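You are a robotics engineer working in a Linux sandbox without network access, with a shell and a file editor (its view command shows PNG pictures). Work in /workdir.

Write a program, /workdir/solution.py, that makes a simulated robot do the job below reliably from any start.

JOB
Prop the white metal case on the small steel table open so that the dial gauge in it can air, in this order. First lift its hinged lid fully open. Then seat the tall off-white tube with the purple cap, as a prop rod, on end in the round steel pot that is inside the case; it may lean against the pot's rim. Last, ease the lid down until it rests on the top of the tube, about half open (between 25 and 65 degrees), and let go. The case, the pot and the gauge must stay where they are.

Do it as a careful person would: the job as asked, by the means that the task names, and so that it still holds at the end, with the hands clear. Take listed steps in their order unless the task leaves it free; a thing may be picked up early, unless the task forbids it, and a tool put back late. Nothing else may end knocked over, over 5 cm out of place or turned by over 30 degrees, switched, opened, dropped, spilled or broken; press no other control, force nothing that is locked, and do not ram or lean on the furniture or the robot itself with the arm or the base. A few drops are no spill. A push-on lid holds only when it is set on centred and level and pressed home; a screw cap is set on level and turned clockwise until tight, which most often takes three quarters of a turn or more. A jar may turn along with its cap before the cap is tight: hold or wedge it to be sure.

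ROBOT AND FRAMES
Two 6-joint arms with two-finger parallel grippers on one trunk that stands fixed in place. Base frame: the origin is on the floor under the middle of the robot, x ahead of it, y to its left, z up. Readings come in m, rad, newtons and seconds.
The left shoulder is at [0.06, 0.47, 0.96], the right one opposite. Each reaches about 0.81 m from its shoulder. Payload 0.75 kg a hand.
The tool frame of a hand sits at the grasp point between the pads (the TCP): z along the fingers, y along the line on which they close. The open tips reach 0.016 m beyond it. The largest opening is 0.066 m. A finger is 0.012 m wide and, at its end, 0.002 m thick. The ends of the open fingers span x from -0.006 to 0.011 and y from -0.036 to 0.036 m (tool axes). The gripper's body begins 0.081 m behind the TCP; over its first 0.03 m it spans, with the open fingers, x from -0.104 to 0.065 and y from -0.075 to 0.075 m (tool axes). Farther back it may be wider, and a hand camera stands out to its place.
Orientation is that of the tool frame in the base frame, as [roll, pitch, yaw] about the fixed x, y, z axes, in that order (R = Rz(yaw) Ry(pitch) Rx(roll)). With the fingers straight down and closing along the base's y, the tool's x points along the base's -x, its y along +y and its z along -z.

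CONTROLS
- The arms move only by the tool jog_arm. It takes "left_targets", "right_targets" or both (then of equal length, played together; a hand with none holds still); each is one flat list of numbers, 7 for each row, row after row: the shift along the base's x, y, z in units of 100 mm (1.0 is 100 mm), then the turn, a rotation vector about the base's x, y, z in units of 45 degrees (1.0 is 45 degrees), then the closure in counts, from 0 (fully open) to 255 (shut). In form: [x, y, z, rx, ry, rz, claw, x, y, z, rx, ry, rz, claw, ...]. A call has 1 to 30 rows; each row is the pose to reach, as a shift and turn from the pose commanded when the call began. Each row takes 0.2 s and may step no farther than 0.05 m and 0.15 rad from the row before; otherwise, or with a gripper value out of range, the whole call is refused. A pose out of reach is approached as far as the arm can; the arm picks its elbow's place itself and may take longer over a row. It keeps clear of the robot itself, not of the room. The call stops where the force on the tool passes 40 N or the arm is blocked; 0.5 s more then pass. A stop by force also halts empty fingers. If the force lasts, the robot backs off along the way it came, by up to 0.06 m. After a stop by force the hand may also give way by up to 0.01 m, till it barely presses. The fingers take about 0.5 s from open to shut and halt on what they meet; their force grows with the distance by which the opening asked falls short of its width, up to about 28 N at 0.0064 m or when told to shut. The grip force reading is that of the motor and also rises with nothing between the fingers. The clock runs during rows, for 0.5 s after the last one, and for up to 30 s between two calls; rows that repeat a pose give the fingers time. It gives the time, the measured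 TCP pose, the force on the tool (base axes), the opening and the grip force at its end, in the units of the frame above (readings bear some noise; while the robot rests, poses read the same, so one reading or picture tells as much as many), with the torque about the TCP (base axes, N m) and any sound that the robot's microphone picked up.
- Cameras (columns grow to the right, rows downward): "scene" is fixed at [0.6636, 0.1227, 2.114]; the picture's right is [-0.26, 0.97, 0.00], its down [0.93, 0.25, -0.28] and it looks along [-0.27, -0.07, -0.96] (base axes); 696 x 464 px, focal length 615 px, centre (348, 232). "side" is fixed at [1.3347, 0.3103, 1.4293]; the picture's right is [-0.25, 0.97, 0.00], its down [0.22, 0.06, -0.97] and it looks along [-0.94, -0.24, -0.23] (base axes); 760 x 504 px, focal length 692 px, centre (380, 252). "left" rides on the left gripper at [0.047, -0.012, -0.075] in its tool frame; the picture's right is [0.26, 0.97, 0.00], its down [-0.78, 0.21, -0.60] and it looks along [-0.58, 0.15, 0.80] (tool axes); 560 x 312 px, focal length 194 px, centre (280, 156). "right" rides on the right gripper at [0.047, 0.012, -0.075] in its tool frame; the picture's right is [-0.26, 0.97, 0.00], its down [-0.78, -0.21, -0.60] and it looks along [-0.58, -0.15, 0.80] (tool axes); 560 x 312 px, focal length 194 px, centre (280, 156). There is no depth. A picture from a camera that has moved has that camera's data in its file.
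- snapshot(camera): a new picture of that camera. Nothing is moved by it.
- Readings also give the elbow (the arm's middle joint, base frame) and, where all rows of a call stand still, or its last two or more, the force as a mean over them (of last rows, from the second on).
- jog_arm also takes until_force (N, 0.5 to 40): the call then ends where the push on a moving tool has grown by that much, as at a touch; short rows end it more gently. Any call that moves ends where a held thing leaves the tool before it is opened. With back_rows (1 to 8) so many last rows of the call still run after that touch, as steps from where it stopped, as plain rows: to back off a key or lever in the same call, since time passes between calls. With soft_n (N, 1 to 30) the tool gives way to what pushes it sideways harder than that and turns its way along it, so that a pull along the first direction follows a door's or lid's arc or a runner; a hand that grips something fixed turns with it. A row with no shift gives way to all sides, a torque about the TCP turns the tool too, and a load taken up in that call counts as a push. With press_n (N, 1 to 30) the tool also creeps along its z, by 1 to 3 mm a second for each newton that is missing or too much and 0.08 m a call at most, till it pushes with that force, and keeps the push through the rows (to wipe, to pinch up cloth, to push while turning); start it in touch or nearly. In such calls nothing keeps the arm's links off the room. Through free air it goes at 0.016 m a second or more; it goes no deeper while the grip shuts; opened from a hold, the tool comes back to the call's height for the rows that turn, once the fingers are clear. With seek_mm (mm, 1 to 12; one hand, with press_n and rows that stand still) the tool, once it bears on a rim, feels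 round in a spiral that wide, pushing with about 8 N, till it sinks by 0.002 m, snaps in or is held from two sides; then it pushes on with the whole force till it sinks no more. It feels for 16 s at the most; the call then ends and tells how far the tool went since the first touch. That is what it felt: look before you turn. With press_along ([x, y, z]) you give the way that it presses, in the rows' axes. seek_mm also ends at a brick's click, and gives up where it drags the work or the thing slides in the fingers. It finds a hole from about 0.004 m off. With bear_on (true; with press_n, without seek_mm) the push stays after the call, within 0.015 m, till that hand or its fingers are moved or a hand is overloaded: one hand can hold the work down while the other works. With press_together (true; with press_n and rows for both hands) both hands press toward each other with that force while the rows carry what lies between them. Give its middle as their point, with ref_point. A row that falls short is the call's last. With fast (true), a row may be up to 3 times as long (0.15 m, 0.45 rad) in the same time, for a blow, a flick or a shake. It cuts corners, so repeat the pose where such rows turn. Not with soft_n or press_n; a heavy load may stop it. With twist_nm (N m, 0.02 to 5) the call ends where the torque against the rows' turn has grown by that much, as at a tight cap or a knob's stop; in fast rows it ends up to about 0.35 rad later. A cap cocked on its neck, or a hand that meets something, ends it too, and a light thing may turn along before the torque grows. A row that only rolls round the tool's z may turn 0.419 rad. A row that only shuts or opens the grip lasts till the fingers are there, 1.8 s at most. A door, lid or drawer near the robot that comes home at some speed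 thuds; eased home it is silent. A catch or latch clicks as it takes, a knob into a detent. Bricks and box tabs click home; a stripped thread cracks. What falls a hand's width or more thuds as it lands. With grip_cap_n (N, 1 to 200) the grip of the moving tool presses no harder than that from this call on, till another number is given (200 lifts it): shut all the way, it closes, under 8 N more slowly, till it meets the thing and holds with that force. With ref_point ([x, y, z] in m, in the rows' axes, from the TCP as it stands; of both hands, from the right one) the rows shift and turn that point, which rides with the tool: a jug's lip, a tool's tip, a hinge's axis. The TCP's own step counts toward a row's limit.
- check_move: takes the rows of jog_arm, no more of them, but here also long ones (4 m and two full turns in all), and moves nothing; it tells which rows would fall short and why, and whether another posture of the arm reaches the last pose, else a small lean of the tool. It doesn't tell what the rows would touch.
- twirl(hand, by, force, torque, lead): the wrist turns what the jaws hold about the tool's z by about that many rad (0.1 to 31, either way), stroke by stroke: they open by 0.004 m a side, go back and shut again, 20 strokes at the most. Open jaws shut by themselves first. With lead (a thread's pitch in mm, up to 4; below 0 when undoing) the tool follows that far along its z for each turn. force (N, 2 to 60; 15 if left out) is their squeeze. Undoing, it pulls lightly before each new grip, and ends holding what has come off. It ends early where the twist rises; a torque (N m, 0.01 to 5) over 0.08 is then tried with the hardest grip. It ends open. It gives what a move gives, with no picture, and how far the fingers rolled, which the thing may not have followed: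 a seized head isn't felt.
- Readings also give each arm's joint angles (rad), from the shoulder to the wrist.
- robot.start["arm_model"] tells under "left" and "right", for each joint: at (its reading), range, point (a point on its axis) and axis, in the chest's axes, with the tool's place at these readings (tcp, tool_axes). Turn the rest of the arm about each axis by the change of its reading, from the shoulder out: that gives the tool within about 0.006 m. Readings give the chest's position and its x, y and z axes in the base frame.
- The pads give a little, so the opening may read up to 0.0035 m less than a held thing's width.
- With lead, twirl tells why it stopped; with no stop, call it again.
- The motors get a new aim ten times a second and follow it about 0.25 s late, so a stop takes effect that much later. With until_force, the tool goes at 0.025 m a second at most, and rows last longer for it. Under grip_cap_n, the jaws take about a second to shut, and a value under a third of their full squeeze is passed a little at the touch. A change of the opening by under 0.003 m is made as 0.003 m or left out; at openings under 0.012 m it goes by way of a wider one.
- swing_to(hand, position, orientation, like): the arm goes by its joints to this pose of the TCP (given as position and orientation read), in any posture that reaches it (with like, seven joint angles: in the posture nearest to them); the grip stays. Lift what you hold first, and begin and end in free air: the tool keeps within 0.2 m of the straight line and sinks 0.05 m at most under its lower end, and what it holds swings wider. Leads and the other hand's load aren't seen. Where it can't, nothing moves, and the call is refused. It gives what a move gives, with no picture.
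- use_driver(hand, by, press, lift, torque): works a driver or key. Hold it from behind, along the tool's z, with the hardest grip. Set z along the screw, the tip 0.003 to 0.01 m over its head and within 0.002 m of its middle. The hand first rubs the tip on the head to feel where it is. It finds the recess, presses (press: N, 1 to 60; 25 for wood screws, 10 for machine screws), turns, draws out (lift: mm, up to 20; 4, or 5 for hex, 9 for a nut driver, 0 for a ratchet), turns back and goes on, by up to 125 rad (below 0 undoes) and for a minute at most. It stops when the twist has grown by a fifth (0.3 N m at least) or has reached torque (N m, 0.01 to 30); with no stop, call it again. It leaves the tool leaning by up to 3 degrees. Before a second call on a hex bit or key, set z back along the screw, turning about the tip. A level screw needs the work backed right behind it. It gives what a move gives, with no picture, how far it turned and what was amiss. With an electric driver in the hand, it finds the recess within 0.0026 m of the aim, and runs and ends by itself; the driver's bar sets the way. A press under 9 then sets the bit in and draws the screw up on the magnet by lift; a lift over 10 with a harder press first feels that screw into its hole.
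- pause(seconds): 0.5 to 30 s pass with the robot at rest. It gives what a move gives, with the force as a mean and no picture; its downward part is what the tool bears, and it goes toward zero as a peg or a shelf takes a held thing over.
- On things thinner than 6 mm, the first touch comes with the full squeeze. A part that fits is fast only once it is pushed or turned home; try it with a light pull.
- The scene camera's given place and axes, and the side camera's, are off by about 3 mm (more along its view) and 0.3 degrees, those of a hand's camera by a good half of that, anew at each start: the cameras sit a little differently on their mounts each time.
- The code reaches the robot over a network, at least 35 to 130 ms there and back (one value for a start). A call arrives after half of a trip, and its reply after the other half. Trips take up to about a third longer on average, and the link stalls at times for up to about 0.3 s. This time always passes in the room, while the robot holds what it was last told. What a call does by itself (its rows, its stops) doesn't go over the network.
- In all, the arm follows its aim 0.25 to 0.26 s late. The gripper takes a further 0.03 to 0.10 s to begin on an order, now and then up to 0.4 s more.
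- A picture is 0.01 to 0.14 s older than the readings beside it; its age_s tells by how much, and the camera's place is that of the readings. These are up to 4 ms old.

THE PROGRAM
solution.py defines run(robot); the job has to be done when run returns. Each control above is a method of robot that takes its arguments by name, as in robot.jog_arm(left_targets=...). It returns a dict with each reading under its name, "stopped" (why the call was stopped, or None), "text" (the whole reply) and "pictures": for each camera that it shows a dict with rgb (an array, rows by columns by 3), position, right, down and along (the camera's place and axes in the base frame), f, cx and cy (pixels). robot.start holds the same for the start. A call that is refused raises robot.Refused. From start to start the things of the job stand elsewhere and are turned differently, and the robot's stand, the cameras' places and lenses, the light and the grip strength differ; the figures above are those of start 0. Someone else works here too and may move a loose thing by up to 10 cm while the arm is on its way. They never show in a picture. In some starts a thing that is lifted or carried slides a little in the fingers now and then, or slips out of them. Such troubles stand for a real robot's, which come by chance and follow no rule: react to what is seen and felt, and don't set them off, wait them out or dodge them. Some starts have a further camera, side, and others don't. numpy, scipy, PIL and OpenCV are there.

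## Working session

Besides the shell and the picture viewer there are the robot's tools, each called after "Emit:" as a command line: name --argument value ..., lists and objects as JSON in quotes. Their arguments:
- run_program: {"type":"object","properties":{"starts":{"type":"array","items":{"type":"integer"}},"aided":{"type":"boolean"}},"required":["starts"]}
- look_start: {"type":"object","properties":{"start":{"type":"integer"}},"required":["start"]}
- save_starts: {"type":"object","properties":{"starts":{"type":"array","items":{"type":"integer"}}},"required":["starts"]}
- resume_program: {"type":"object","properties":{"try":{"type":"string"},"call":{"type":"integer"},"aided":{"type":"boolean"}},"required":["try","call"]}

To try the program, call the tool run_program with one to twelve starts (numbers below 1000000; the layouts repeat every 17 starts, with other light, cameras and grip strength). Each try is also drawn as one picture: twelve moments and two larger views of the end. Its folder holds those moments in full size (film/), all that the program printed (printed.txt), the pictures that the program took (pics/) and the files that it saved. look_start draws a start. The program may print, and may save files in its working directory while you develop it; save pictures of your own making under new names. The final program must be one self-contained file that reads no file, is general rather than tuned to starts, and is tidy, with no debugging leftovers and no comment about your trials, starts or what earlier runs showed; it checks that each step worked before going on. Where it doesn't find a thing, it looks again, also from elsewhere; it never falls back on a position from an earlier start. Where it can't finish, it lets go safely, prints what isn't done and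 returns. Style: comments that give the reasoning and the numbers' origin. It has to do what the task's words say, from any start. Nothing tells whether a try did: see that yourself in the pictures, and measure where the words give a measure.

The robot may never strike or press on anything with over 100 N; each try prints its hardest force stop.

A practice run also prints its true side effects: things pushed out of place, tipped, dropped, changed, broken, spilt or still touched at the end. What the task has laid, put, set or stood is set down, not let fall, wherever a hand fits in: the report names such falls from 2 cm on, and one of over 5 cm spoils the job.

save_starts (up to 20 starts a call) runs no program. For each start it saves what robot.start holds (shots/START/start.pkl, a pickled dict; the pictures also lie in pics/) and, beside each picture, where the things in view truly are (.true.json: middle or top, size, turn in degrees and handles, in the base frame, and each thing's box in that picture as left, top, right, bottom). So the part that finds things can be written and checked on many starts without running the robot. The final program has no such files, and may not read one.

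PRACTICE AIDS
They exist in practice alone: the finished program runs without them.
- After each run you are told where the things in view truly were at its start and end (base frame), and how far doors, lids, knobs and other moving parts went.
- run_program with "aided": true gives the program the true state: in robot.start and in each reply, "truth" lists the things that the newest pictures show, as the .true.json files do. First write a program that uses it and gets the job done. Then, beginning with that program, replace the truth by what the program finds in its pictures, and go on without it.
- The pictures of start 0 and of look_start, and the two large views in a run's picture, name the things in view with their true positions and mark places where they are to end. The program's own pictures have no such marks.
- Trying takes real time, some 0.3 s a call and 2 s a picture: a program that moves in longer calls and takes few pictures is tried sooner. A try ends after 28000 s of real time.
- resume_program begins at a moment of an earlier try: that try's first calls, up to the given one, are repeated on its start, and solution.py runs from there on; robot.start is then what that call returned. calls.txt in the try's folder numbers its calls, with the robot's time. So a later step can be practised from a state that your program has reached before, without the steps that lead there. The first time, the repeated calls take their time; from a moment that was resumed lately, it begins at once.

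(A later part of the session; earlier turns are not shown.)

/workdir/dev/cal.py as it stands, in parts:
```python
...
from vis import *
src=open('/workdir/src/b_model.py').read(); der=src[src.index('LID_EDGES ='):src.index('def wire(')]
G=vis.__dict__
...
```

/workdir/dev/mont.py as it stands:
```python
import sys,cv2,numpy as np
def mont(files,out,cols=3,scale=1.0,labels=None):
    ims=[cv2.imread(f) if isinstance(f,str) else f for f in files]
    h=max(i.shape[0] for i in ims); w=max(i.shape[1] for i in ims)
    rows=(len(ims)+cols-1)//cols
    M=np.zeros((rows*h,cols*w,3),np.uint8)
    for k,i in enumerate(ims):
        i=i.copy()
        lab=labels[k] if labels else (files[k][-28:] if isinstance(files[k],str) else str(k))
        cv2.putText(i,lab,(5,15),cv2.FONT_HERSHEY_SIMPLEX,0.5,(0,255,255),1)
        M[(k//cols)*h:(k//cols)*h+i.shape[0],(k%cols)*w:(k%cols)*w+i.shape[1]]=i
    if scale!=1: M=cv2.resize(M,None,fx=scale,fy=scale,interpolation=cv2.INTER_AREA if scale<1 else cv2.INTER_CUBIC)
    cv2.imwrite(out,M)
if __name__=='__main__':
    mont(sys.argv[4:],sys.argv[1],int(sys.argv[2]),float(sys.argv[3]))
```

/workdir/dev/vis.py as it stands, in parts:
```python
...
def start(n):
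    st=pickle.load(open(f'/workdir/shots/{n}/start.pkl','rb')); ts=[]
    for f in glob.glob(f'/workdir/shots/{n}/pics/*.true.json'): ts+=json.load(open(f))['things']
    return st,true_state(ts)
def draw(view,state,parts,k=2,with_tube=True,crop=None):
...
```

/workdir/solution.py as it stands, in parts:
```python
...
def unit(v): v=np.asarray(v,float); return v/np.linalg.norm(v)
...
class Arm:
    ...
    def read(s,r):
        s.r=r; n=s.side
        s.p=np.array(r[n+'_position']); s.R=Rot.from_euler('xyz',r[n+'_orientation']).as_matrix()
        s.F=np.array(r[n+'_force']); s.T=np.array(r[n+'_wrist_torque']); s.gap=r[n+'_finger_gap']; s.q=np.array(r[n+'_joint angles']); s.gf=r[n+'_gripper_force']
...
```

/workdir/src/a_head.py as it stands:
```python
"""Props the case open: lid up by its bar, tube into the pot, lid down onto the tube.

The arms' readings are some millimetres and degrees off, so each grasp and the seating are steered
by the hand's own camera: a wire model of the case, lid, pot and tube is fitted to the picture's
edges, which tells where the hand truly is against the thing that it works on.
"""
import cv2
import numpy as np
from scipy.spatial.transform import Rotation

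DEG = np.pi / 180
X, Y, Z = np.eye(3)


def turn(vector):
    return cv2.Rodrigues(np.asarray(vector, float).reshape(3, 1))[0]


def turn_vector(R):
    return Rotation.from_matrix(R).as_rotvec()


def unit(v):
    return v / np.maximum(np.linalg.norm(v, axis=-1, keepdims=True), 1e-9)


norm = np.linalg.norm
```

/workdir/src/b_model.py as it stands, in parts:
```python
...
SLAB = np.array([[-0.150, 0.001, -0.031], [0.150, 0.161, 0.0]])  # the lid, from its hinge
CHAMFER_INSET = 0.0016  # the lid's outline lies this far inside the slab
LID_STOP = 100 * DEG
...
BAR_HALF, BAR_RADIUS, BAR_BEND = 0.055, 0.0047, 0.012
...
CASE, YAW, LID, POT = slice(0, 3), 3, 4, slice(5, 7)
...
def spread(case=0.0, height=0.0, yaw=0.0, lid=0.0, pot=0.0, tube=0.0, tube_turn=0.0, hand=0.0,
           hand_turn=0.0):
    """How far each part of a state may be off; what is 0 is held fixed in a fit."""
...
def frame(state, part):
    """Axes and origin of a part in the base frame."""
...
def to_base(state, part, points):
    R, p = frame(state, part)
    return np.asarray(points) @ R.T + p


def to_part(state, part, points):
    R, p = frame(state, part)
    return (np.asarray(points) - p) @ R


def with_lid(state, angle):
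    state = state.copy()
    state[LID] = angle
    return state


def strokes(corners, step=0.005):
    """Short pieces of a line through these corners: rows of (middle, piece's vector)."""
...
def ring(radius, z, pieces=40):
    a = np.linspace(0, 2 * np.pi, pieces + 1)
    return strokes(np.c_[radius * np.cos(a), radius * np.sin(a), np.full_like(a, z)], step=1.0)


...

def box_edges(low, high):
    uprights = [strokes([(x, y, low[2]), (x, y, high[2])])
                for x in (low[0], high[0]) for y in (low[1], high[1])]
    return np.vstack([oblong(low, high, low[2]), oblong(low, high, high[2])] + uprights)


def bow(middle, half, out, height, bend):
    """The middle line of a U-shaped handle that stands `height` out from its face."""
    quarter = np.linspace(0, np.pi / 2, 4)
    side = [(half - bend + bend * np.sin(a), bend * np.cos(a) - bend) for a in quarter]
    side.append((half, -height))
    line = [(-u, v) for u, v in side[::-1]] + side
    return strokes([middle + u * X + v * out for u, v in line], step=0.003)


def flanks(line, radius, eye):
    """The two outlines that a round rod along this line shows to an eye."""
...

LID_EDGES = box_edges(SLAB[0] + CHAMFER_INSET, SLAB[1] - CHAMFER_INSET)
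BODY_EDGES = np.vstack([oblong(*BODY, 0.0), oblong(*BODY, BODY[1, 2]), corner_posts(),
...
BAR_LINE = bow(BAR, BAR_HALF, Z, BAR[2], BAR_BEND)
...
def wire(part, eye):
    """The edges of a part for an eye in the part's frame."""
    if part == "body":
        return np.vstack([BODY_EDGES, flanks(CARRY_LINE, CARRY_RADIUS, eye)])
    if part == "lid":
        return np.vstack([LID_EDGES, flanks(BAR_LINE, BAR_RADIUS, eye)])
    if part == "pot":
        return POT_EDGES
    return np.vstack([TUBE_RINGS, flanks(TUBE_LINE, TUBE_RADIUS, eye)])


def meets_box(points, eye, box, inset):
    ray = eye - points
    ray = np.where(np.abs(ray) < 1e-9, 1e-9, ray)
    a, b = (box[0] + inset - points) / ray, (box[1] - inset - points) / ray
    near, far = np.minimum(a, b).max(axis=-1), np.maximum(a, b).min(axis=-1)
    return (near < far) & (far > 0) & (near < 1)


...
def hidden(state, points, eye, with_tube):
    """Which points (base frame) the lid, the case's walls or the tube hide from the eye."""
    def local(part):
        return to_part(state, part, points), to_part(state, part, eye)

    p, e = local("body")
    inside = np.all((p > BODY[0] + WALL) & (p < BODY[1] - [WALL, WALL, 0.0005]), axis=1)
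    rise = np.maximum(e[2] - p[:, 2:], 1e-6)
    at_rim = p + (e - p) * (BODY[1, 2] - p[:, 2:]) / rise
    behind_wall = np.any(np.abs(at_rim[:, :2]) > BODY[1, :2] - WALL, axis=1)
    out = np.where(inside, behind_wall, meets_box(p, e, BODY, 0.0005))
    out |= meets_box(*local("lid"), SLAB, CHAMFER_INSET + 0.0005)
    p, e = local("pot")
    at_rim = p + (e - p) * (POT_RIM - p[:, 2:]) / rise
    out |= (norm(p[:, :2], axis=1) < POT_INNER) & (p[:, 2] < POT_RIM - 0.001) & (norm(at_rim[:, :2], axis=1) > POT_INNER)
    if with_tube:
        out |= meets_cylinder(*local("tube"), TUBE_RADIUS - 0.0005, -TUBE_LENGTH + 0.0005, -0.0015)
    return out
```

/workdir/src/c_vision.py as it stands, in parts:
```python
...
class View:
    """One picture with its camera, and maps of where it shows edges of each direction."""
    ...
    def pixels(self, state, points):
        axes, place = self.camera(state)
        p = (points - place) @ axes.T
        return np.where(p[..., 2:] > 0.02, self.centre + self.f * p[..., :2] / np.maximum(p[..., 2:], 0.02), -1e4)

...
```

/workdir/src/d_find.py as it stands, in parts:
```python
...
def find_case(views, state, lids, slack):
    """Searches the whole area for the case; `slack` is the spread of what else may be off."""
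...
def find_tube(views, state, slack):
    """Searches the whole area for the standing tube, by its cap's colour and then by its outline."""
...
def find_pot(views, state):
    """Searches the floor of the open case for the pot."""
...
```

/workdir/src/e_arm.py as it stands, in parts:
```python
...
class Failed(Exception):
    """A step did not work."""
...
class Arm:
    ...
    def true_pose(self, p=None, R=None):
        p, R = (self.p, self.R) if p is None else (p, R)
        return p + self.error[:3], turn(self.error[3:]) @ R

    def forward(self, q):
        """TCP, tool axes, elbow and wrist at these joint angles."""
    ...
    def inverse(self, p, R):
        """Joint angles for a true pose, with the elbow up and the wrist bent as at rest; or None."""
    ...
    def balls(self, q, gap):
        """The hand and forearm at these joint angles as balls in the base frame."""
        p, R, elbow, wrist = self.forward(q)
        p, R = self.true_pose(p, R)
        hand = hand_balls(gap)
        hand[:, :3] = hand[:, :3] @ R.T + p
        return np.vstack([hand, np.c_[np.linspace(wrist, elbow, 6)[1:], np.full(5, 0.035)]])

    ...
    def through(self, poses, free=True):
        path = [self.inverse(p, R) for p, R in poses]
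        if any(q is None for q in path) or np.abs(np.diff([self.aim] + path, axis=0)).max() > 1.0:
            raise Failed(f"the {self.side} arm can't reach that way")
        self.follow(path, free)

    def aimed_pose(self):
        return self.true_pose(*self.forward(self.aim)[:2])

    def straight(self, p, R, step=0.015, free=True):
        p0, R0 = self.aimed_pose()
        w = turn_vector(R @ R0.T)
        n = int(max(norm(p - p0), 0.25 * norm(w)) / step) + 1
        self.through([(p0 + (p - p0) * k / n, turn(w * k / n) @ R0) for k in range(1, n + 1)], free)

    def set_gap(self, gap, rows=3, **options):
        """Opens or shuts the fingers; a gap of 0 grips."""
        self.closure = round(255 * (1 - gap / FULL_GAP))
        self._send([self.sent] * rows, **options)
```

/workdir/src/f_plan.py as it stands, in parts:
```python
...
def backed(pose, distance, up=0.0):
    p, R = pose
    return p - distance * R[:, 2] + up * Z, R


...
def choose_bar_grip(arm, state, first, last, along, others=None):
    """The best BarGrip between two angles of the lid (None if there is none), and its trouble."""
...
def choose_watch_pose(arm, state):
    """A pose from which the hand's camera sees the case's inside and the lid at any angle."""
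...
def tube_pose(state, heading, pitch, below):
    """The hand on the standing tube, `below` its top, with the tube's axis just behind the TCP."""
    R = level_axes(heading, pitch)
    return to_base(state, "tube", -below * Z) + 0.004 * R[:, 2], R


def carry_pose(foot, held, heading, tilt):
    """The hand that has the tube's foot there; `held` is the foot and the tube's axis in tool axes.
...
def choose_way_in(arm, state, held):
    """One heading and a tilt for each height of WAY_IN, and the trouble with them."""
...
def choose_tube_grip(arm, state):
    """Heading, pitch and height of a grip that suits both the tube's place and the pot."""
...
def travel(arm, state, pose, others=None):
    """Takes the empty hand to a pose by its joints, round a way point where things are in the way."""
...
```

```bash
cd /workdir; cat > src/g_job.py <<'E'
# ------------------------------------------------------------------------------------------------
# The job
# ------------------------------------------------------------------------------------------------
GOOD = 0.45  # share of a model's edges that must be found; true fits reach 0.55 to 0.85
BAR_IN_GRIP = (0.004, 0.014)  # gaps that the fingers read on the bar and on the tube
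TUBE_IN_GRIP = (0.046, 0.058)


class Job:
    def __init__(self, robot):
        self.robot = robot
        self.left, self.right = Arm(robot, "left"), Arm(robot, "right")
        self.fixed_cameras = [c for c in ("scene", "side") if c in robot.start["pictures"]]
        self.state = np.zeros(STATE_SIZE)
        self.grip = None  # the right hand's BarGrip while it holds the lid
        self.pot_found = False

    # -- Looking ---------------------------------------------------------------------------------

    def view(self, camera, arm=None):
        return View(self.robot.snapshot(camera=camera)["pictures"][camera], arm)

    def fit(self, arm, view, parts, **free):
        guess = self.state.copy()
        guess[HAND.start:] = arm.error
        return Fit([view], guess, parts, spread(**free))

    def believe(self, arm, fit):
        self.state, arm.error = fit.state, fit.state[HAND.start:].copy()

    def case_parts(self):
        return ("body", "lid", "pot") if self.pot_found else ("body", "lid")

    def look(self, arm, parts=None, **free):
        """Takes a picture with a hand and adopts the fit to it."""
        view = self.view(arm.side, arm)
        fit = self.fit(arm, view, parts or self.case_parts(), **free)
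        if fit.score < GOOD:
            raise Failed(f"the {arm.side} hand doesn't see things where they were")
        self.believe(arm, fit)
        return view, fit

    def survey(self, views):
        case = find_case(views, self.state, [0.0], spread())
        tube = find_tube(views, case.state, spread())
        self.state = tube.state

    def take_post(self):
        """Puts the left hand where it watches the case, and learns there where it truly is."""
        travel(self.left, self.state, choose_watch_pose(self.left, self.state), self.right.balls(self.right.aim, 0.01))
        self.look(self.left, hand=0.008, hand_turn=3, lid=4 if self.state[LID] > 0 else 0)

    def watch(self):
        """The left hand rests, so whatever changed in its picture is the lid or the case."""
        return self.look(self.left, case=0.005, yaw=1.5, lid=5)

    # -- The lid ---------------------------------------------------------------------------------

    def grasp_bar(self, arm, grip):
        other = self.left if arm is self.right else self.right
        arm.set_gap(BAR_GAP, rows=1)
        travel(arm, self.state, backed(grip.pose(self.state), BAR_STANDOFF), other.balls(other.aim, other.gap))
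        self.look(arm, hand=0.008, hand_turn=3)
        arm.straight(*backed(grip.pose(self.state), 0.035))
        self.look(arm, hand=0.003, hand_turn=1)
        arm.straight(*grip.pose(self.state), step=0.008)
        arm.set_gap(0, rows=4)
        self.check_bar(arm)

    def check_bar(self, arm):
        if not BAR_IN_GRIP[0] < arm.gap < BAR_IN_GRIP[1]:
            raise Failed(f"the bar is not in the {arm.side} hand")

    def swing_lid(self, arm, grip, angle, keep_lead=False, step=2.5 * DEG):
        """Turns the lid to an angle, on an arc that starts where hand and lid are now."""
        state = self.state
        hinge = frame(state, "body")[0][:, 0]

        def outward(at):
            return frame(at, "lid")[0] @ unit(BAR)

        offset = arm.true_pose()[0] - grip.pose(state)[0]
        lead = (arm.aimed_pose()[0] - arm.true_pose()[0]) @ np.cross(hinge, outward(state)) / norm(BAR)
        first, last = state[LID] + lead, angle + lead * keep_lead
        poses = []
        for a in np.linspace(first, last, int(abs(last - first) / step) + 2)[1:]:
            at = with_lid(state, a)
            p, R = grip.pose(at)
            # Over the top of the arc the hand bears down a little (6 mm is about 2.5 N):
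            # were it to pull up instead, the case would lift and slide.
            poses.append((p + offset - np.interp(a, [35 * DEG, 60 * DEG], [0, 0.006]) * outward(at), R))
        arm.through(poses, free=False)
        self.state = with_lid(state, angle)
        self.check_bar(arm)

    def release_bar(self, arm):
        """Stops pushing, opens, and draws the fingers straight off the bar."""
        pose = arm.true_pose()
        arm.through([pose], free=False)
        arm.set_gap(BAR_GAP)
        arm.straight(*backed(pose, BAR_STANDOFF), step=0.01)

    def take_lid(self):
        """Gets the bar into the right hand; where that is too far, the left lifts it nearer first."""
        left, right, state = self.left, self.right, self.state
        grip, cost = choose_bar_grip(right, state, 0.0, LID_STOP, -0.028)
        first_grip = None
        if cost > 3:
            for angle in np.array([25, 30, 35]) * DEG:
                lift, lift_cost = choose_bar_grip(left, state, 0.0, angle, 0.022)
                if lift_cost < cost:
                    helper = left.balls(left.inverse(*lift.pose(with_lid(state, angle))), 0.01)
                    take, take_cost = choose_bar_grip(right, state, angle, LID_STOP, -0.028, helper)
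                    if max(lift_cost, take_cost) < cost:
                        first_grip, grip, cost = lift, take, max(lift_cost, take_cost)
        if grip is None:
            raise Failed("the lid's bar is out of reach")
        if first_grip is None:
            self.take_post()
            self.grasp_bar(right, grip)
        else:
            self.grasp_bar(left, first_grip)
            self.swing_lid(left, first_grip, first_grip.last + 3 * DEG)
            self.state[LID] = first_grip.last
            self.grasp_bar(right, grip)
            self.release_bar(left)
            left.set_gap(FULL_GAP, rows=1)
            self.take_post()
        self.grip = grip

    def open_lid(self):
        self.take_lid()
        for angle in np.array([35, 65, 88, 99]) * DEG:
            if angle > self.state[LID] + 10 * DEG or angle > 90 * DEG:
                self.swing_lid(self.right, self.grip, angle)
                self.watch()
        for _ in range(4):
            if self.state[LID] > LID_STOP - 1.5 * DEG:
                return
            self.swing_lid(self.right, self.grip, LID_STOP + 0.5 * DEG, keep_lead=True, step=1.5 * DEG)
            self.watch()

    # -- The tube --------------------------------------------------------------------------------

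    def locate_pot(self):
        view = self.view("left", self.left)
        guess = self.state.copy()
        guess[HAND.start:] = self.left.error
        fit = find_pot([view], guess)
        self.state[POT], self.pot_found = fit.state[POT], True

    def grasp_tube(self):
        left = self.left
        grip, _ = choose_tube_grip(left, self.state)
        if grip is None:
            raise Failed("the tube is out of reach")
        left.set_gap(FULL_GAP, rows=1)
        travel(left, self.state, backed(tube_pose(self.state, *grip), TUBE_STANDOFF, up=0.02))
        parts = self.case_parts() + ("tube",)
        self.look(left, parts, hand=0.004, hand_turn=1.5, tube=(0.008, 0.008, 0.001))
        left.straight(*backed(tube_pose(self.state, *grip), 0.05))
        self.look(left, parts, hand=0.002, hand_turn=0.7, tube=(0.002, 0.002, 0.001))
        left.straight(*tube_pose(self.state, *grip), step=0.01)
        left.set_gap(0, rows=4)
        self.check_tube()

    def check_tube(self):
        if not TUBE_IN_GRIP[0] < self.left.gap < TUBE_IN_GRIP[1]:
            raise Failed("the tube is not in the left hand")

    def held(self):
        """The tube's foot and axis in the left hand's tool axes."""
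        p, R = self.left.true_pose()
        return (to_base(self.state, "tube", -TUBE_LENGTH * Z) - p) @ R, frame(self.state, "tube")[0][:, 2] @ R

    def set_held(self, held):
        p, R = self.left.true_pose()
        foot, axis = p + R @ held[0], R @ held[1]
        self.state[TUBE] = foot + TUBE_LENGTH * axis
        self.state[TUBE_TURN] = unit(np.cross(Z, axis)) * np.arccos(np.clip(axis[2], -1, 1))

    def look_holding(self, held):
        """Measures anew how the tube lies in the hand, for it may slide, and where the hand is."""
        self.check_tube()
        self.set_held(held)
        view, _ = self.look(self.left, ("tube",), tube=(0.004, 0.004, 0.008), tube_turn=(3, 3, 0))
        held = self.held()
        fit = self.fit(self.left, view, self.case_parts(), hand=0.003, hand_turn=1.0, pot=0.002)
        if fit.score > GOOD:
            self.believe(self.left, fit)
        self.set_held(held)
        return held

    def seat_tube(self):
        left = self.left
        self.locate_pot()
        self.grasp_tube()
        held = self.held()
        p, R = left.aimed_pose()
        left.straight(p + (WAY_IN[0][0] + 0.008) * Z, R, step=0.02)
        held = self.look_holding(held)
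        heading, tilts, _ = choose_way_in(left, self.state, held)
        if heading is None:
            raise Failed("the pot is out of reach")
        for (height, _), tilt in zip(WAY_IN[:-1], tilts):
            left.straight(*carry_pose(to_base(self.state, "pot", height * Z), held, heading, tilt))
            held = self.look_holding(held)
        spot = to_base(self.state, "pot", [0, 0.005, POT_FLOOR - 0.008])
        left.straight(*carry_pose(spot, held, heading, tilts[-1]), step=0.005, free=False)
        held = self.look_holding(held)
        pose = left.true_pose()
        left.set_gap(FULL_GAP, rows=4)
        left.straight(*backed(pose, TUBE_STANDOFF, up=0.01), step=0.01)
        self.take_post()
        self.look(left, ("tube", "pot"), tube=(0.008, 0.008, 0.002), tube_turn=(4, 4, 0))

    def touch_angle(self):
        """The lid's angle at which its underside meets the tube's cap."""
        cap = to_base(self.state, "tube", ring(CAP_TOP, 0.0)[:, :3])
        _, y, z = (to_part(self.state, "body", cap) - HINGE).T
        return np.max(np.arctan2(z, y) + np.arcsin(np.minimum(0.028 / np.hypot(y, z), 1)))

    def lower_lid(self):
        right = self.right
        self.swing_lid(right, self.grip, 80 * DEG)
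        self.watch()
        self.swing_lid(right, self.grip, self.touch_angle() + 6 * DEG)
        self.watch()
        for _ in range(12):
            before = self.state[LID]
            self.swing_lid(right, self.grip, before - 4 * DEG, keep_lead=True, step=1.0 * DEG)
            view, _ = self.watch()
            self.believe(self.left, self.fit(self.left, view, ("tube",), tube=(0.006, 0.006, 0.002), tube_turn=(3, 3, 0)))
            if self.state[LID] > before - 1.5 * DEG and self.state[LID] < self.touch_angle() + 3 * DEG:
                break
        self.release_bar(right)
        self.grip = None
        self.robot.pause(seconds=3)
        self.watch()


def run(robot):
    job = Job(robot)
    job.survey([View(robot.start["pictures"][c]) for c in job.fixed_cameras])
    job.open_lid()
    job.seat_tube()
    job.lower_lid()
E
cat > dev/hook.py <<'E'


# ======== development wrapper ========
import pickle, time, traceback, sys
np.set_printoptions(precision=4, suppress=True, linewidth=200)
_LOG = []; _TRUE = {}; _run = run
def _who():
    f = sys._getframe(2); names = []
    while f:
        if 'self' in f.f_locals and isinstance(f.f_locals['self'], Job) and f.f_code.co_name not in ('look', 'fit', 'believe', 'view'): names.append(f.f_code.co_name)
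        f = f.f_back
    return names[0] if names else ''
class _Spy:
    def __init__(s, robot): s._r = robot; s.start = robot.start; s.Refused = robot.Refused; s._t(robot.start); s.n = 0
    def _t(s, r):
        t = r.get('truth'); t = t['things'] if isinstance(t, dict) else t
        for x in t or []:
            if 'centre' in x: _TRUE[x['name']] = x
    def __getattr__(s, name):
        def call(**kw):
            r = getattr(s._r, name)(**kw); s.n += 1
            if name == 'snapshot': s._t(r)
            extra = [l for l in r['text'].split('\n') if not l.startswith(('left_', 'right_', 'chest', 'time', 'taken')) and 'allow a turn' not in l and 'stops so far' not in l]
            if name != 'snapshot' and (extra or r['stopped']): print('  TEXT', s.n, _who(), r['stopped'], extra)
            return r
        return call
def _truth():
    out = ''
    if 'gauge case lid' in _TRUE:
        x = _TRUE['gauge case lid']; _TRUE.setdefault('p0', np.array(x['pivot']))
        out += 'lid %.1f piv %s' % (x['now'], ((np.array(x['pivot']) - _TRUE['p0']) * 1000).round().astype(int))
        if 'oil pot' in _TRUE and 'grease cartridge' in _TRUE:
            t = _TRUE['grease cartridge']; d = np.array(t['centre']) - _TRUE['oil pot']['centre'] - [0, 0, 0.071]
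            if norm(d[:2]) < 0.06: out += ' mid %s tilt %s' % ((d * 1000).round().astype(int), t['tilt'])
    return out
_fit = Job.fit
def _fit2(self, arm, view, parts, **free):
    f = _fit(self, arm, view, parts, **free); s = f.state
    _LOG.append(dict(who=_who(), pic=view._pic, side=arm.side, p=arm.p, R=arm.R, gap=arm.gap, guess=f.guess, state=s, parts=parts, sigma=f.sigma, truth=dict(_TRUE), n=self.robot.n))
    txt = '%3d %s %s %.2f' % (self.robot.n, _who()[:10], arm.side[0], f.score)
    if 'hand' in free: txt += ' e%s%s' % ((s[HAND] * 1000).round().astype(int), (s[HAND_TURN] / DEG).round(1))
    if 'lid' in free: txt += ' LID %.1f d%s' % (s[LID] / DEG, ((s - f.guess)[:2] * 1000).round().astype(int))
    if 'tube' in free and self.pot_found:
        d = to_part(s, 'pot', to_base(s, 'tube', -0.105 * Z)) - [0, 0, 0.117]
        txt += ' mid%s tilt%s' % ((d * 1000).round().astype(int), (s[TUBE_TURN][:2] / DEG).round().astype(int)) if norm(d[:2]) < 0.06 else ' dt%s' % ((s - f.guess)[TUBE] * 1000).round().astype(int)
    txt += ' m%s' % ((arm.p - arm.forward(arm.aim)[0]) * 1000).round().astype(int) if _who() != 'watch' else ' rm%s g%.1f' % (((self.right.p - self.right.forward(self.right.aim)[0]) * 1000).round().astype(int), self.right.gap * 1000)
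    print(' '.join(txt.split()), '|', ' '.join(_truth().split()))
    return f
Job.fit = _fit2
_vi = View.__init__
def _vi2(self, picture, arm=None): _vi(self, picture, arm); self._pic = picture
View.__init__ = _vi2
def run(robot):
    t = time.time()
    try: _run(_Spy(robot))
    except Exception: print(traceback.format_exc()[-900:])
    pickle.dump(_LOG, open('log.pkl', 'wb')); print('real time %.0f' % (time.time() - t)); print(' ' * 2500)
E
cat > dev/build.sh <<'E'
cd /workdir; cat src/[a-y]_*.py > solution.py; [ "$1" = final ] || cat dev/hook.py >> solution.py; python -c "import ast;ast.parse(open('solution.py').read())"
E
cat > dev/pr.sh <<'E'
# pr.sh START [pattern]
d=$(ls -d /workdir/runs/*_start$1 | tail -1); echo "== $d"; grep -v '^ *$' $d/printed.txt | grep -E "${2:-.}" | sed 's/\[ /[/g; s/\. / /g' | cut -c1-200
E
sh dev/build.sh
```

```text
(no output)
```

Emit:
run_program --starts '[11]' --aided true

```text
start 11: the program ran to its end; ended at 94 s after 59 calls; force stops 0; side effects: none; picture: runs/010_start11/film.png
truly, at the start (base frame, m): gauge case lid middle [0.46, -0.014, 1.063], turned to -0.0 degrees (shut 0.0, open 100.0); grease cartridge middle [0.526, 0.171, 1.025], turned 19.0 degrees; bronze bush middle [0.6, 0.285, 0.94], turned 90.0 degrees
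truly, at the end (base frame, m): gauge case lid middle [0.462, -0.025, 1.123], turned to 44.6 degrees (shut 0.0, open 100.0); grease cartridge middle [0.393, 0.032, 1.04], turned 8.0 degrees; gauge case middle [0.462, 0.0, 0.982], turned -180.0 degrees; oil pot middle [0.392, 0.01, 0.967], turned 90.0 degrees; dial indicator middle [0.545, -0.013, 0.936], turned 90.0 degrees; bronze bush middle [0.6, 0.285, 0.94], turned 90.0 degrees
truly, parts that move: gauge case lid turns from 0 (shut) to 100 (open) degrees: -0 at the start, -0 to 100 on the way, 44.6 at the end
```

```bash
cd /workdir; sh dev/pr.sh 11
```

```text
== /workdir/runs/010_start11
2 take_post l 0.77 e[-1 1 12][-2.6 2.1 1.6] LID 0.0 d[0 0] m[-2 1 4] | lid -0.0 piv [0 0 0]
5 grasp_bar r 0.72 e[-2 -4 6][0.7 3.2 -1.9] m[-1 -1 2] | lid -0.0 piv [0 0 0]
7 grasp_bar r 0.62 e[1 -4 6][0.3 3.8 -2.8] m[2 -2 -1] | lid -0.0 piv [0 0 0]
11 watch l 0.72 LID 33.0 d[0 0] rm[-2 6 -4] g7.7 | lid 32.8 piv [0 0 0]
13 watch l 0.70 LID 64.3 d[0 0] rm[-2 3 7] g7.7 | lid 65.2 piv [0 0 0]
15 watch l 0.74 LID 85.8 d[0 1] rm[-1 2 7] g7.7 | lid 87.9 piv [0 0 0]
17 watch l 0.76 LID 102.7 d[0 1] rm[0 1 7] g7.3 | lid 99.9 piv [0 0 0]
21 grasp_tube l 0.73 e[2 10 10][-3.3 1.7 3 ] dt[-4 1 -1] m[2 1 6] | lid 100.0 piv [0 0 0]
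23 grasp_tube l 0.77 e[4 12 9][-3.1 1.9 3.4] dt[1 2 1] m[-1 2 0] | lid 100.0 piv [0 0 0]
27 look_holdi l 0.69 dt[-2 0 1] m[2 -1 -13] | lid 100.0 piv [0 0 0]
27 look_holdi l 0.60 e[4 12 11][-3.5 3.2 2.2] m[2 -1 -13] | lid 100.0 piv [0 0 0]
29 look_holdi l 0.70 mid[-2 -1 145] tilt[1 0] m[-1 -1 -3] | lid 100.0 piv [0 0 0] mid [-3 -1 142] tilt 2
29 look_holdi l 0.55 e[2 7 9][-1.5 2.6 1 ] m[-1 -1 -3] | lid 100.0 piv [0 0 0] mid [-3 -1 142] tilt 2
31 look_holdi l 0.66 mid[1 -2 80] tilt[2 1] m[2 -3 -14] | lid 100.0 piv [0 0 0] mid [4 1 79] tilt 2
31 look_holdi l 0.57 e[5 6 11][-1 2.5 1.9] m[2 -3 -14] | lid 100.0 piv [0 0 0] mid [4 1 79] tilt 2
33 look_holdi l 0.62 mid[2 2 38] tilt[0 0] m[2 2 0] | lid 100.0 piv [0 0 0] mid [4 6 35] tilt 1
33 look_holdi l 0.62 e[4 3 10][-0.1 2.6 2.8] m[2 2 0] | lid 100.0 piv [0 0 0] mid [4 6 35] tilt 1
35 look_holdi l 0.64 mid[2 5 4] tilt[0 0] m[2 1 11] | lid 100.0 piv [0 0 0] mid [4 11 1] tilt 2
35 look_holdi l 0.56 e[7 6 8][-1.4 3.1 3.8] m[2 1 11] | lid 100.0 piv [0 0 0] mid [4 11 1] tilt 2
39 take_post l 0.75 e[3 8 8][-3.5 2.4 1 ] LID 102.1 d[0 0] m[-3 -2 7] | lid 100.0 piv [0 0 0] mid [3 7 0] tilt 0
40 seat_tube l 0.61 mid[3 11 1] tilt[1 0] m[-3 -2 7] | lid 100.0 piv [0 0 0] mid [3 7 0] tilt 0
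42 watch l 0.75 LID 75.2 d[-1 -1] rm[0 0 3] g7.3 | lid 77.3 piv [0 0 0] mid [3 7 0] tilt 0
44 watch l 0.71 LID 60.5 d[0 0] rm[1 -1 6] g7.3 | lid 62.0 piv [0 0 0] mid [3 7 0] tilt 0
46 watch l 0.71 LID 55.5 d[0 0] rm[0 1 5] g7.3 | lid 56.9 piv [0 0 0] mid [3 7 0] tilt 0
46 lower_lid l 0.66 mid[3 10 1] tilt[1 0] m[-3 -2 7] | lid 56.9 piv [0 0 0] mid [3 7 0] tilt 0
48 watch l 0.71 LID 51.7 d[0 0] rm[0 1 4] g7.3 | lid 52.9 piv [0 0 0] mid [3 10 1] tilt 2
48 lower_lid l 0.65 mid[3 14 0] tilt[0 0] m[-3 -2 7] | lid 52.9 piv [0 0 0] mid [3 10 1] tilt 2
50 watch l 0.71 LID 48.1 d[0 0] rm[0 0 3] g7.3 | lid 49.0 piv [0 0 0] mid [2 16 2] tilt 5
50 lower_lid l 0.63 mid[2 20 0] tilt[-3 0] m[-3 -2 7] | lid 49.0 piv [0 0 0] mid [2 16 2] tilt 5
52 watch l 0.70 LID 43.8 d[0 0] rm[0 2 1] g7.3 | lid 44.1 piv [0 0 0] mid [1 23 1] tilt 9
52 lower_lid l 0.60 mid[1 29 1] tilt[-7 -1] m[-3 -2 7] | lid 44.1 piv [0 0 0] mid [1 23 1] tilt 9
54 watch l 0.71 LID 43.3 d[1 2] rm[1 -1 6] g7.0 | lid 43.9 piv [1 3 2] mid [1 24 1] tilt 10
54 lower_lid l 0.63 mid[1 28 2] tilt[-9 0] m[-3 -2 7] | lid 43.9 piv [1 3 2] mid [1 24 1] tilt 10
59 watch l 0.71 LID 44.0 d[0 0] rm[0 1 7] g36.0 | lid 44.6 piv [2 2 0] mid [1 22 2] tilt 9
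real time 227
```

View /workdir/runs/010_start11/film.png

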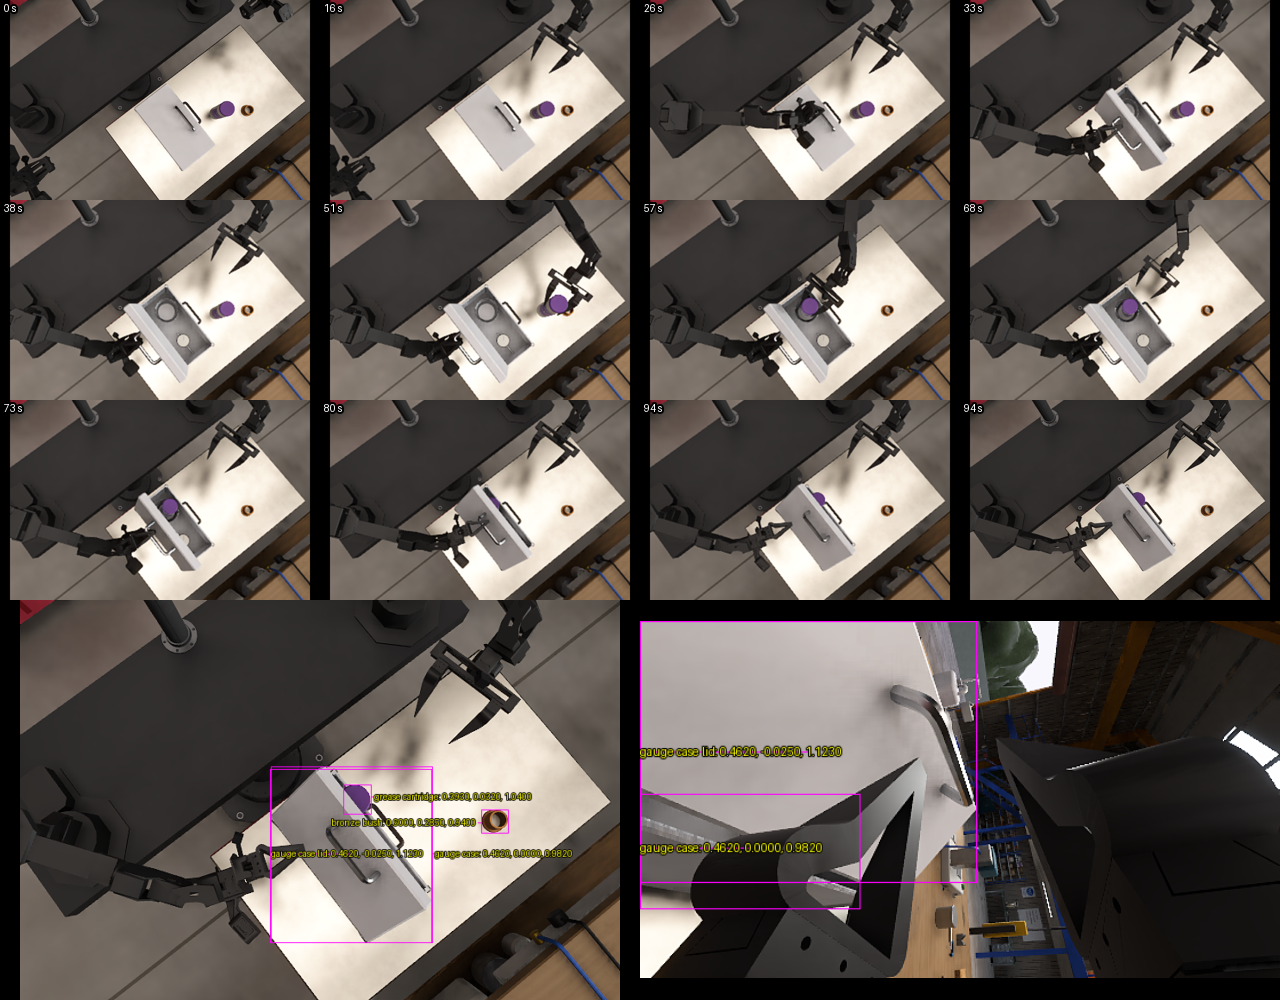

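```bash
cd /workdir; cat >> dev/vis.py <<'E'
def log(n,run=None):
    d=sorted(glob.glob(f'/workdir/runs/{run or "*"}_start{n}'))[-1]; return pickle.load(open(d+'/log.pkl','rb'))
def lview(e): return View(e['pic'],types.SimpleNamespace(p=e['p'],gap=e['gap'],side=e['side']))
E
cd dev; python - <<'E'
from vis import *
L=log(11); ims=[]
for e in L:
    if e['n'] in (15,17): 
        v=lview(e); ims.append(draw(v,e['state'],('body','lid'),4)[0:900,600:1600])
        ims.append(cv2.resize(v.rgb[...,::-1],None,fx=4,fy=4,interpolation=cv2.INTER_CUBIC)[0:900,600:1600])
mont(ims[2:]+ims[:1],'m1.png',3,0.66)
E
```

```text
(no output)
```

View /workdir/dev/m1.png

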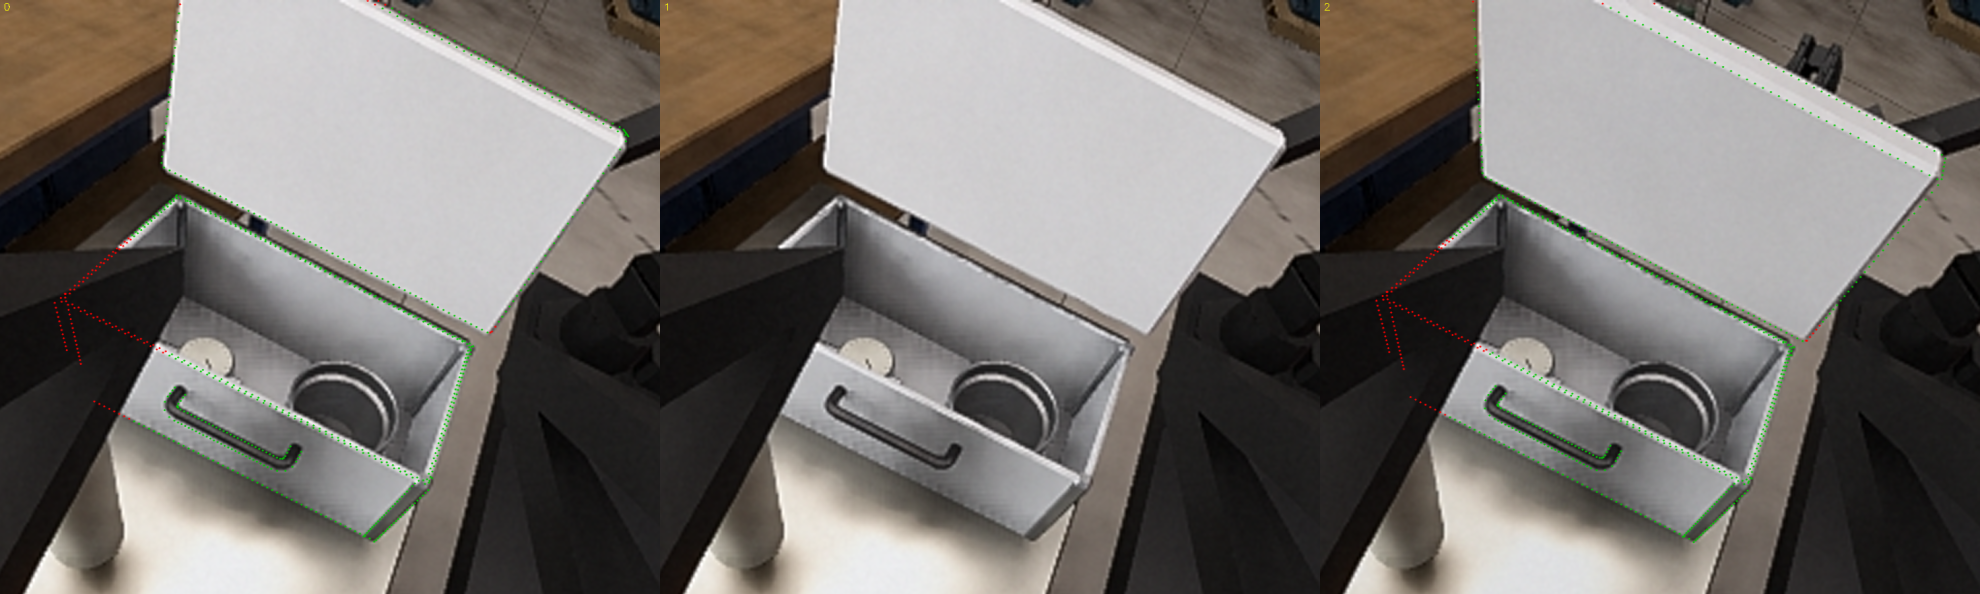

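```bash
cd /workdir; python - <<'E'
s=open('src/b_model.py').read()
a=s.index("def box_edges("); b=s.index("def bow(")
s=s[:a]+'''def chamfered_edges(box, chamfer):
    """Strokes along both borders of each chamfer, with the normals of the two faces that meet there."""
    middle, half, rows = box.mean(axis=0), (box[1] - box[0]) / 2, []
    for along, face, other in itertools.permutations(np.eye(3)):
        for i, j in itertools.product((1, -1), repeat=2):
            centre = middle + half * i * face + (half - chamfer) * j * other
            line = strokes([centre - (half - chamfer) * along, centre + (half - chamfer) * along])
            rows.append(np.hstack([line, np.tile([*(i * face), *(i * face + j * other)], (len(line), 1))]))
    return np.vstack(rows)


'''+s[b:]
s=s.replace("LID_EDGES = box_edges(SLAB[0] + CHAMFER_INSET, SLAB[1] - CHAMFER_INSET)","LID_EDGES = chamfered_edges(SLAB, CHAMFER)")
s=s.replace("CHAMFER_INSET = 0.0016  # the lid's outline lies this far inside the slab","CHAMFER = 0.004")
s=s.replace('meets_box(*local("lid"), SLAB, CHAMFER_INSET + 0.0005)','meets_box(*local("lid"), SLAB, 0.6 * CHAMFER)')
s=s.replace('''        return np.vstack([LID_EDGES, flanks(BAR_LINE, BAR_RADIUS, eye)])''','''        # Only the outline: the creases inside it are white on white.
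        facing = [np.sum((eye - LID_EDGES[:, :3]) * LID_EDGES[:, k:k + 3], axis=1) > 0 for k in (6, 9)]
        return np.vstack([LID_EDGES[facing[0] != facing[1], :6], flanks(BAR_LINE, BAR_RADIUS, eye)])''')
open('src/b_model.py','w').write(s)
s=open('src/a_head.py').read().replace("import cv2\n","import itertools\n\nimport cv2\n"); open('src/a_head.py','w').write(s)
E
cd dev; cat > v3.py <<'E'
import vis
from vis import *
G=vis.__dict__
L=[e for e in log(11) if e['who']=='watch']; V=[lview(e) for e in L]
for ch,zl,yh,xh in [(0.004,-0.031,0.161,0.15),(0.004,-0.028,0.161,0.15),(0.005,-0.032,0.161,0.15),(0.003,-0.030,0.161,0.15),(0.004,-0.030,0.160,0.15)]:
    SLAB[0,2]=zl; SLAB[1,1]=yh; SLAB[:,0]=-xh,xh; G['CHAMFER']=ch; G['LID_EDGES']=chamfered_edges(SLAB,ch)
    er=[];sc=[]
    for e,v in zip(L,V):
        f=Fit([v],e['guess'],('body','lid'),spread(hand=0.005,hand_turn=1,lid=5)); er.append(f.state[LID]/DEG-e['truth']['gauge case lid']['now']); sc.append(f.match['lid'])
    print(ch,zl,yh,np.round(er,1),np.mean(sc).round(3))
ims=[]
for e in log(11):
    if e['n'] in (29,31,40) and 'pot' in e['parts']:
        v=lview(e); c=v.pixels(e['state'],to_base(e['state'],'pot',Z*0.06)).astype(int); c=np.clip(c,55,[505,257])
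        for im in (draw(v,e['state'],('pot',),5),cv2.resize((255*(v.rgb[...,::-1]/255)**0.6).astype(np.uint8),None,fx=5,fy=5,interpolation=cv2.INTER_CUBIC)): ims.append(im[5*c[1]-275:5*c[1]+275,5*c[0]-275:5*c[0]+275])
mont(ims[0::2]+ims[1::2],'m1.png',3,0.8)
E
python v3.py
```

```text
0.004 -0.031 0.161 [-0.7 -0.5 -0.6 -0.4 -1.1 -0.8 -1.  -1.1 -1.1 -0.9 -1.2 -1.1] 0.77
0.004 -0.028 0.161 [-1.6  0.1 -0.4 -1.7 -1.1 -0.8 -0.9 -0.9 -0.8 -0.4 -1.7 -0.7] 0.736
0.005 -0.032 0.161 [-0.4 -0.4 -0.3 -0.4 -0.9 -0.6 -0.9 -1.1 -1.2 -1.  -1.3 -1.2] 0.761
0.003 -0.03 0.161 [-0.9 -0.7 -0.7 -0.5 -1.3 -1.  -1.1 -1.1 -1.1 -0.9 -1.1 -1.1] 0.771
0.004 -0.03 0.16 [-1.1 -0.3  0.2 -0.5 -0.8 -0.6 -0.9 -1.  -1.  -0.7 -1.2 -1. ] 0.764
```

View /workdir/dev/m1.png

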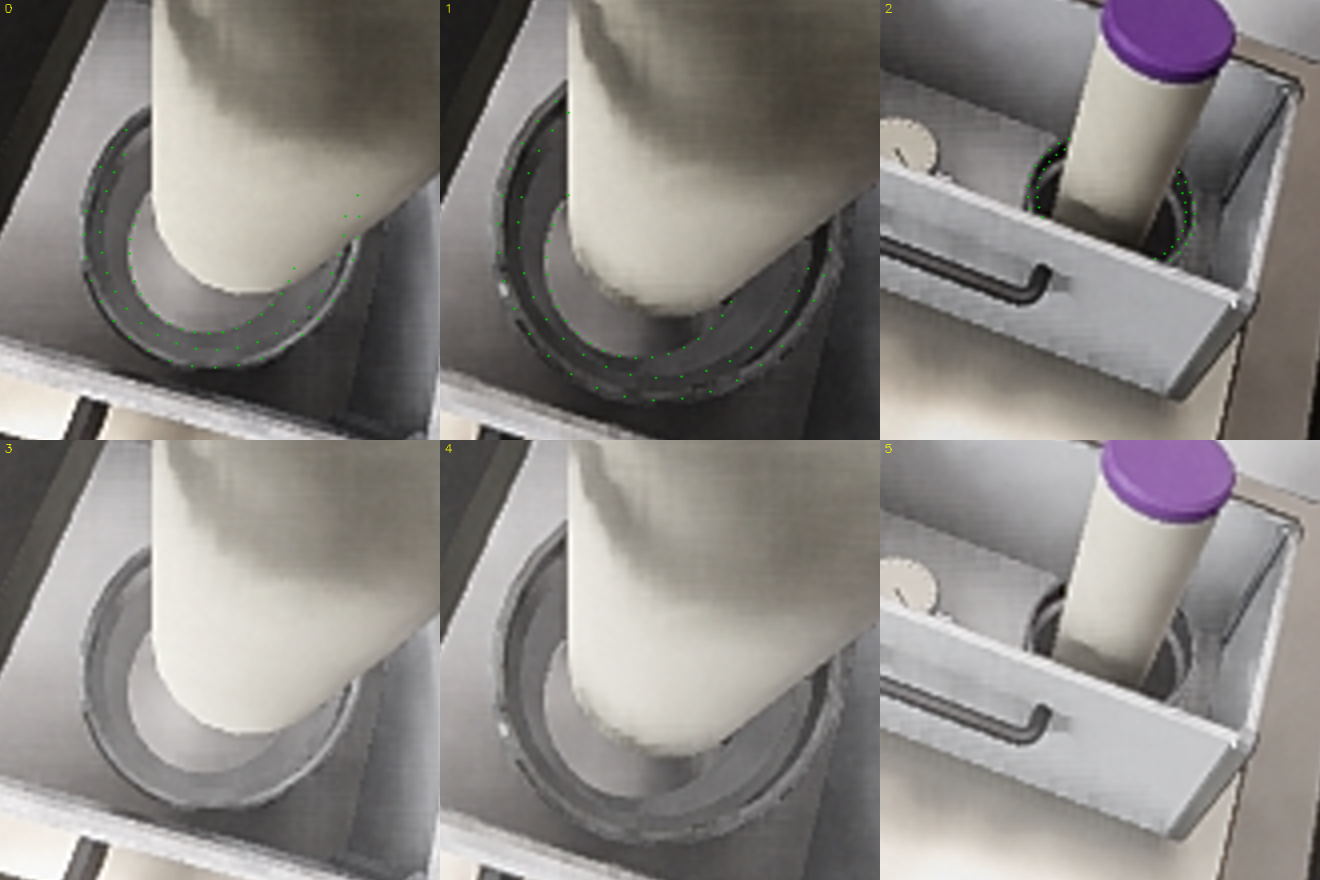

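```bash
cd /workdir; sh dev/build.sh
```

```text
(no output)
```

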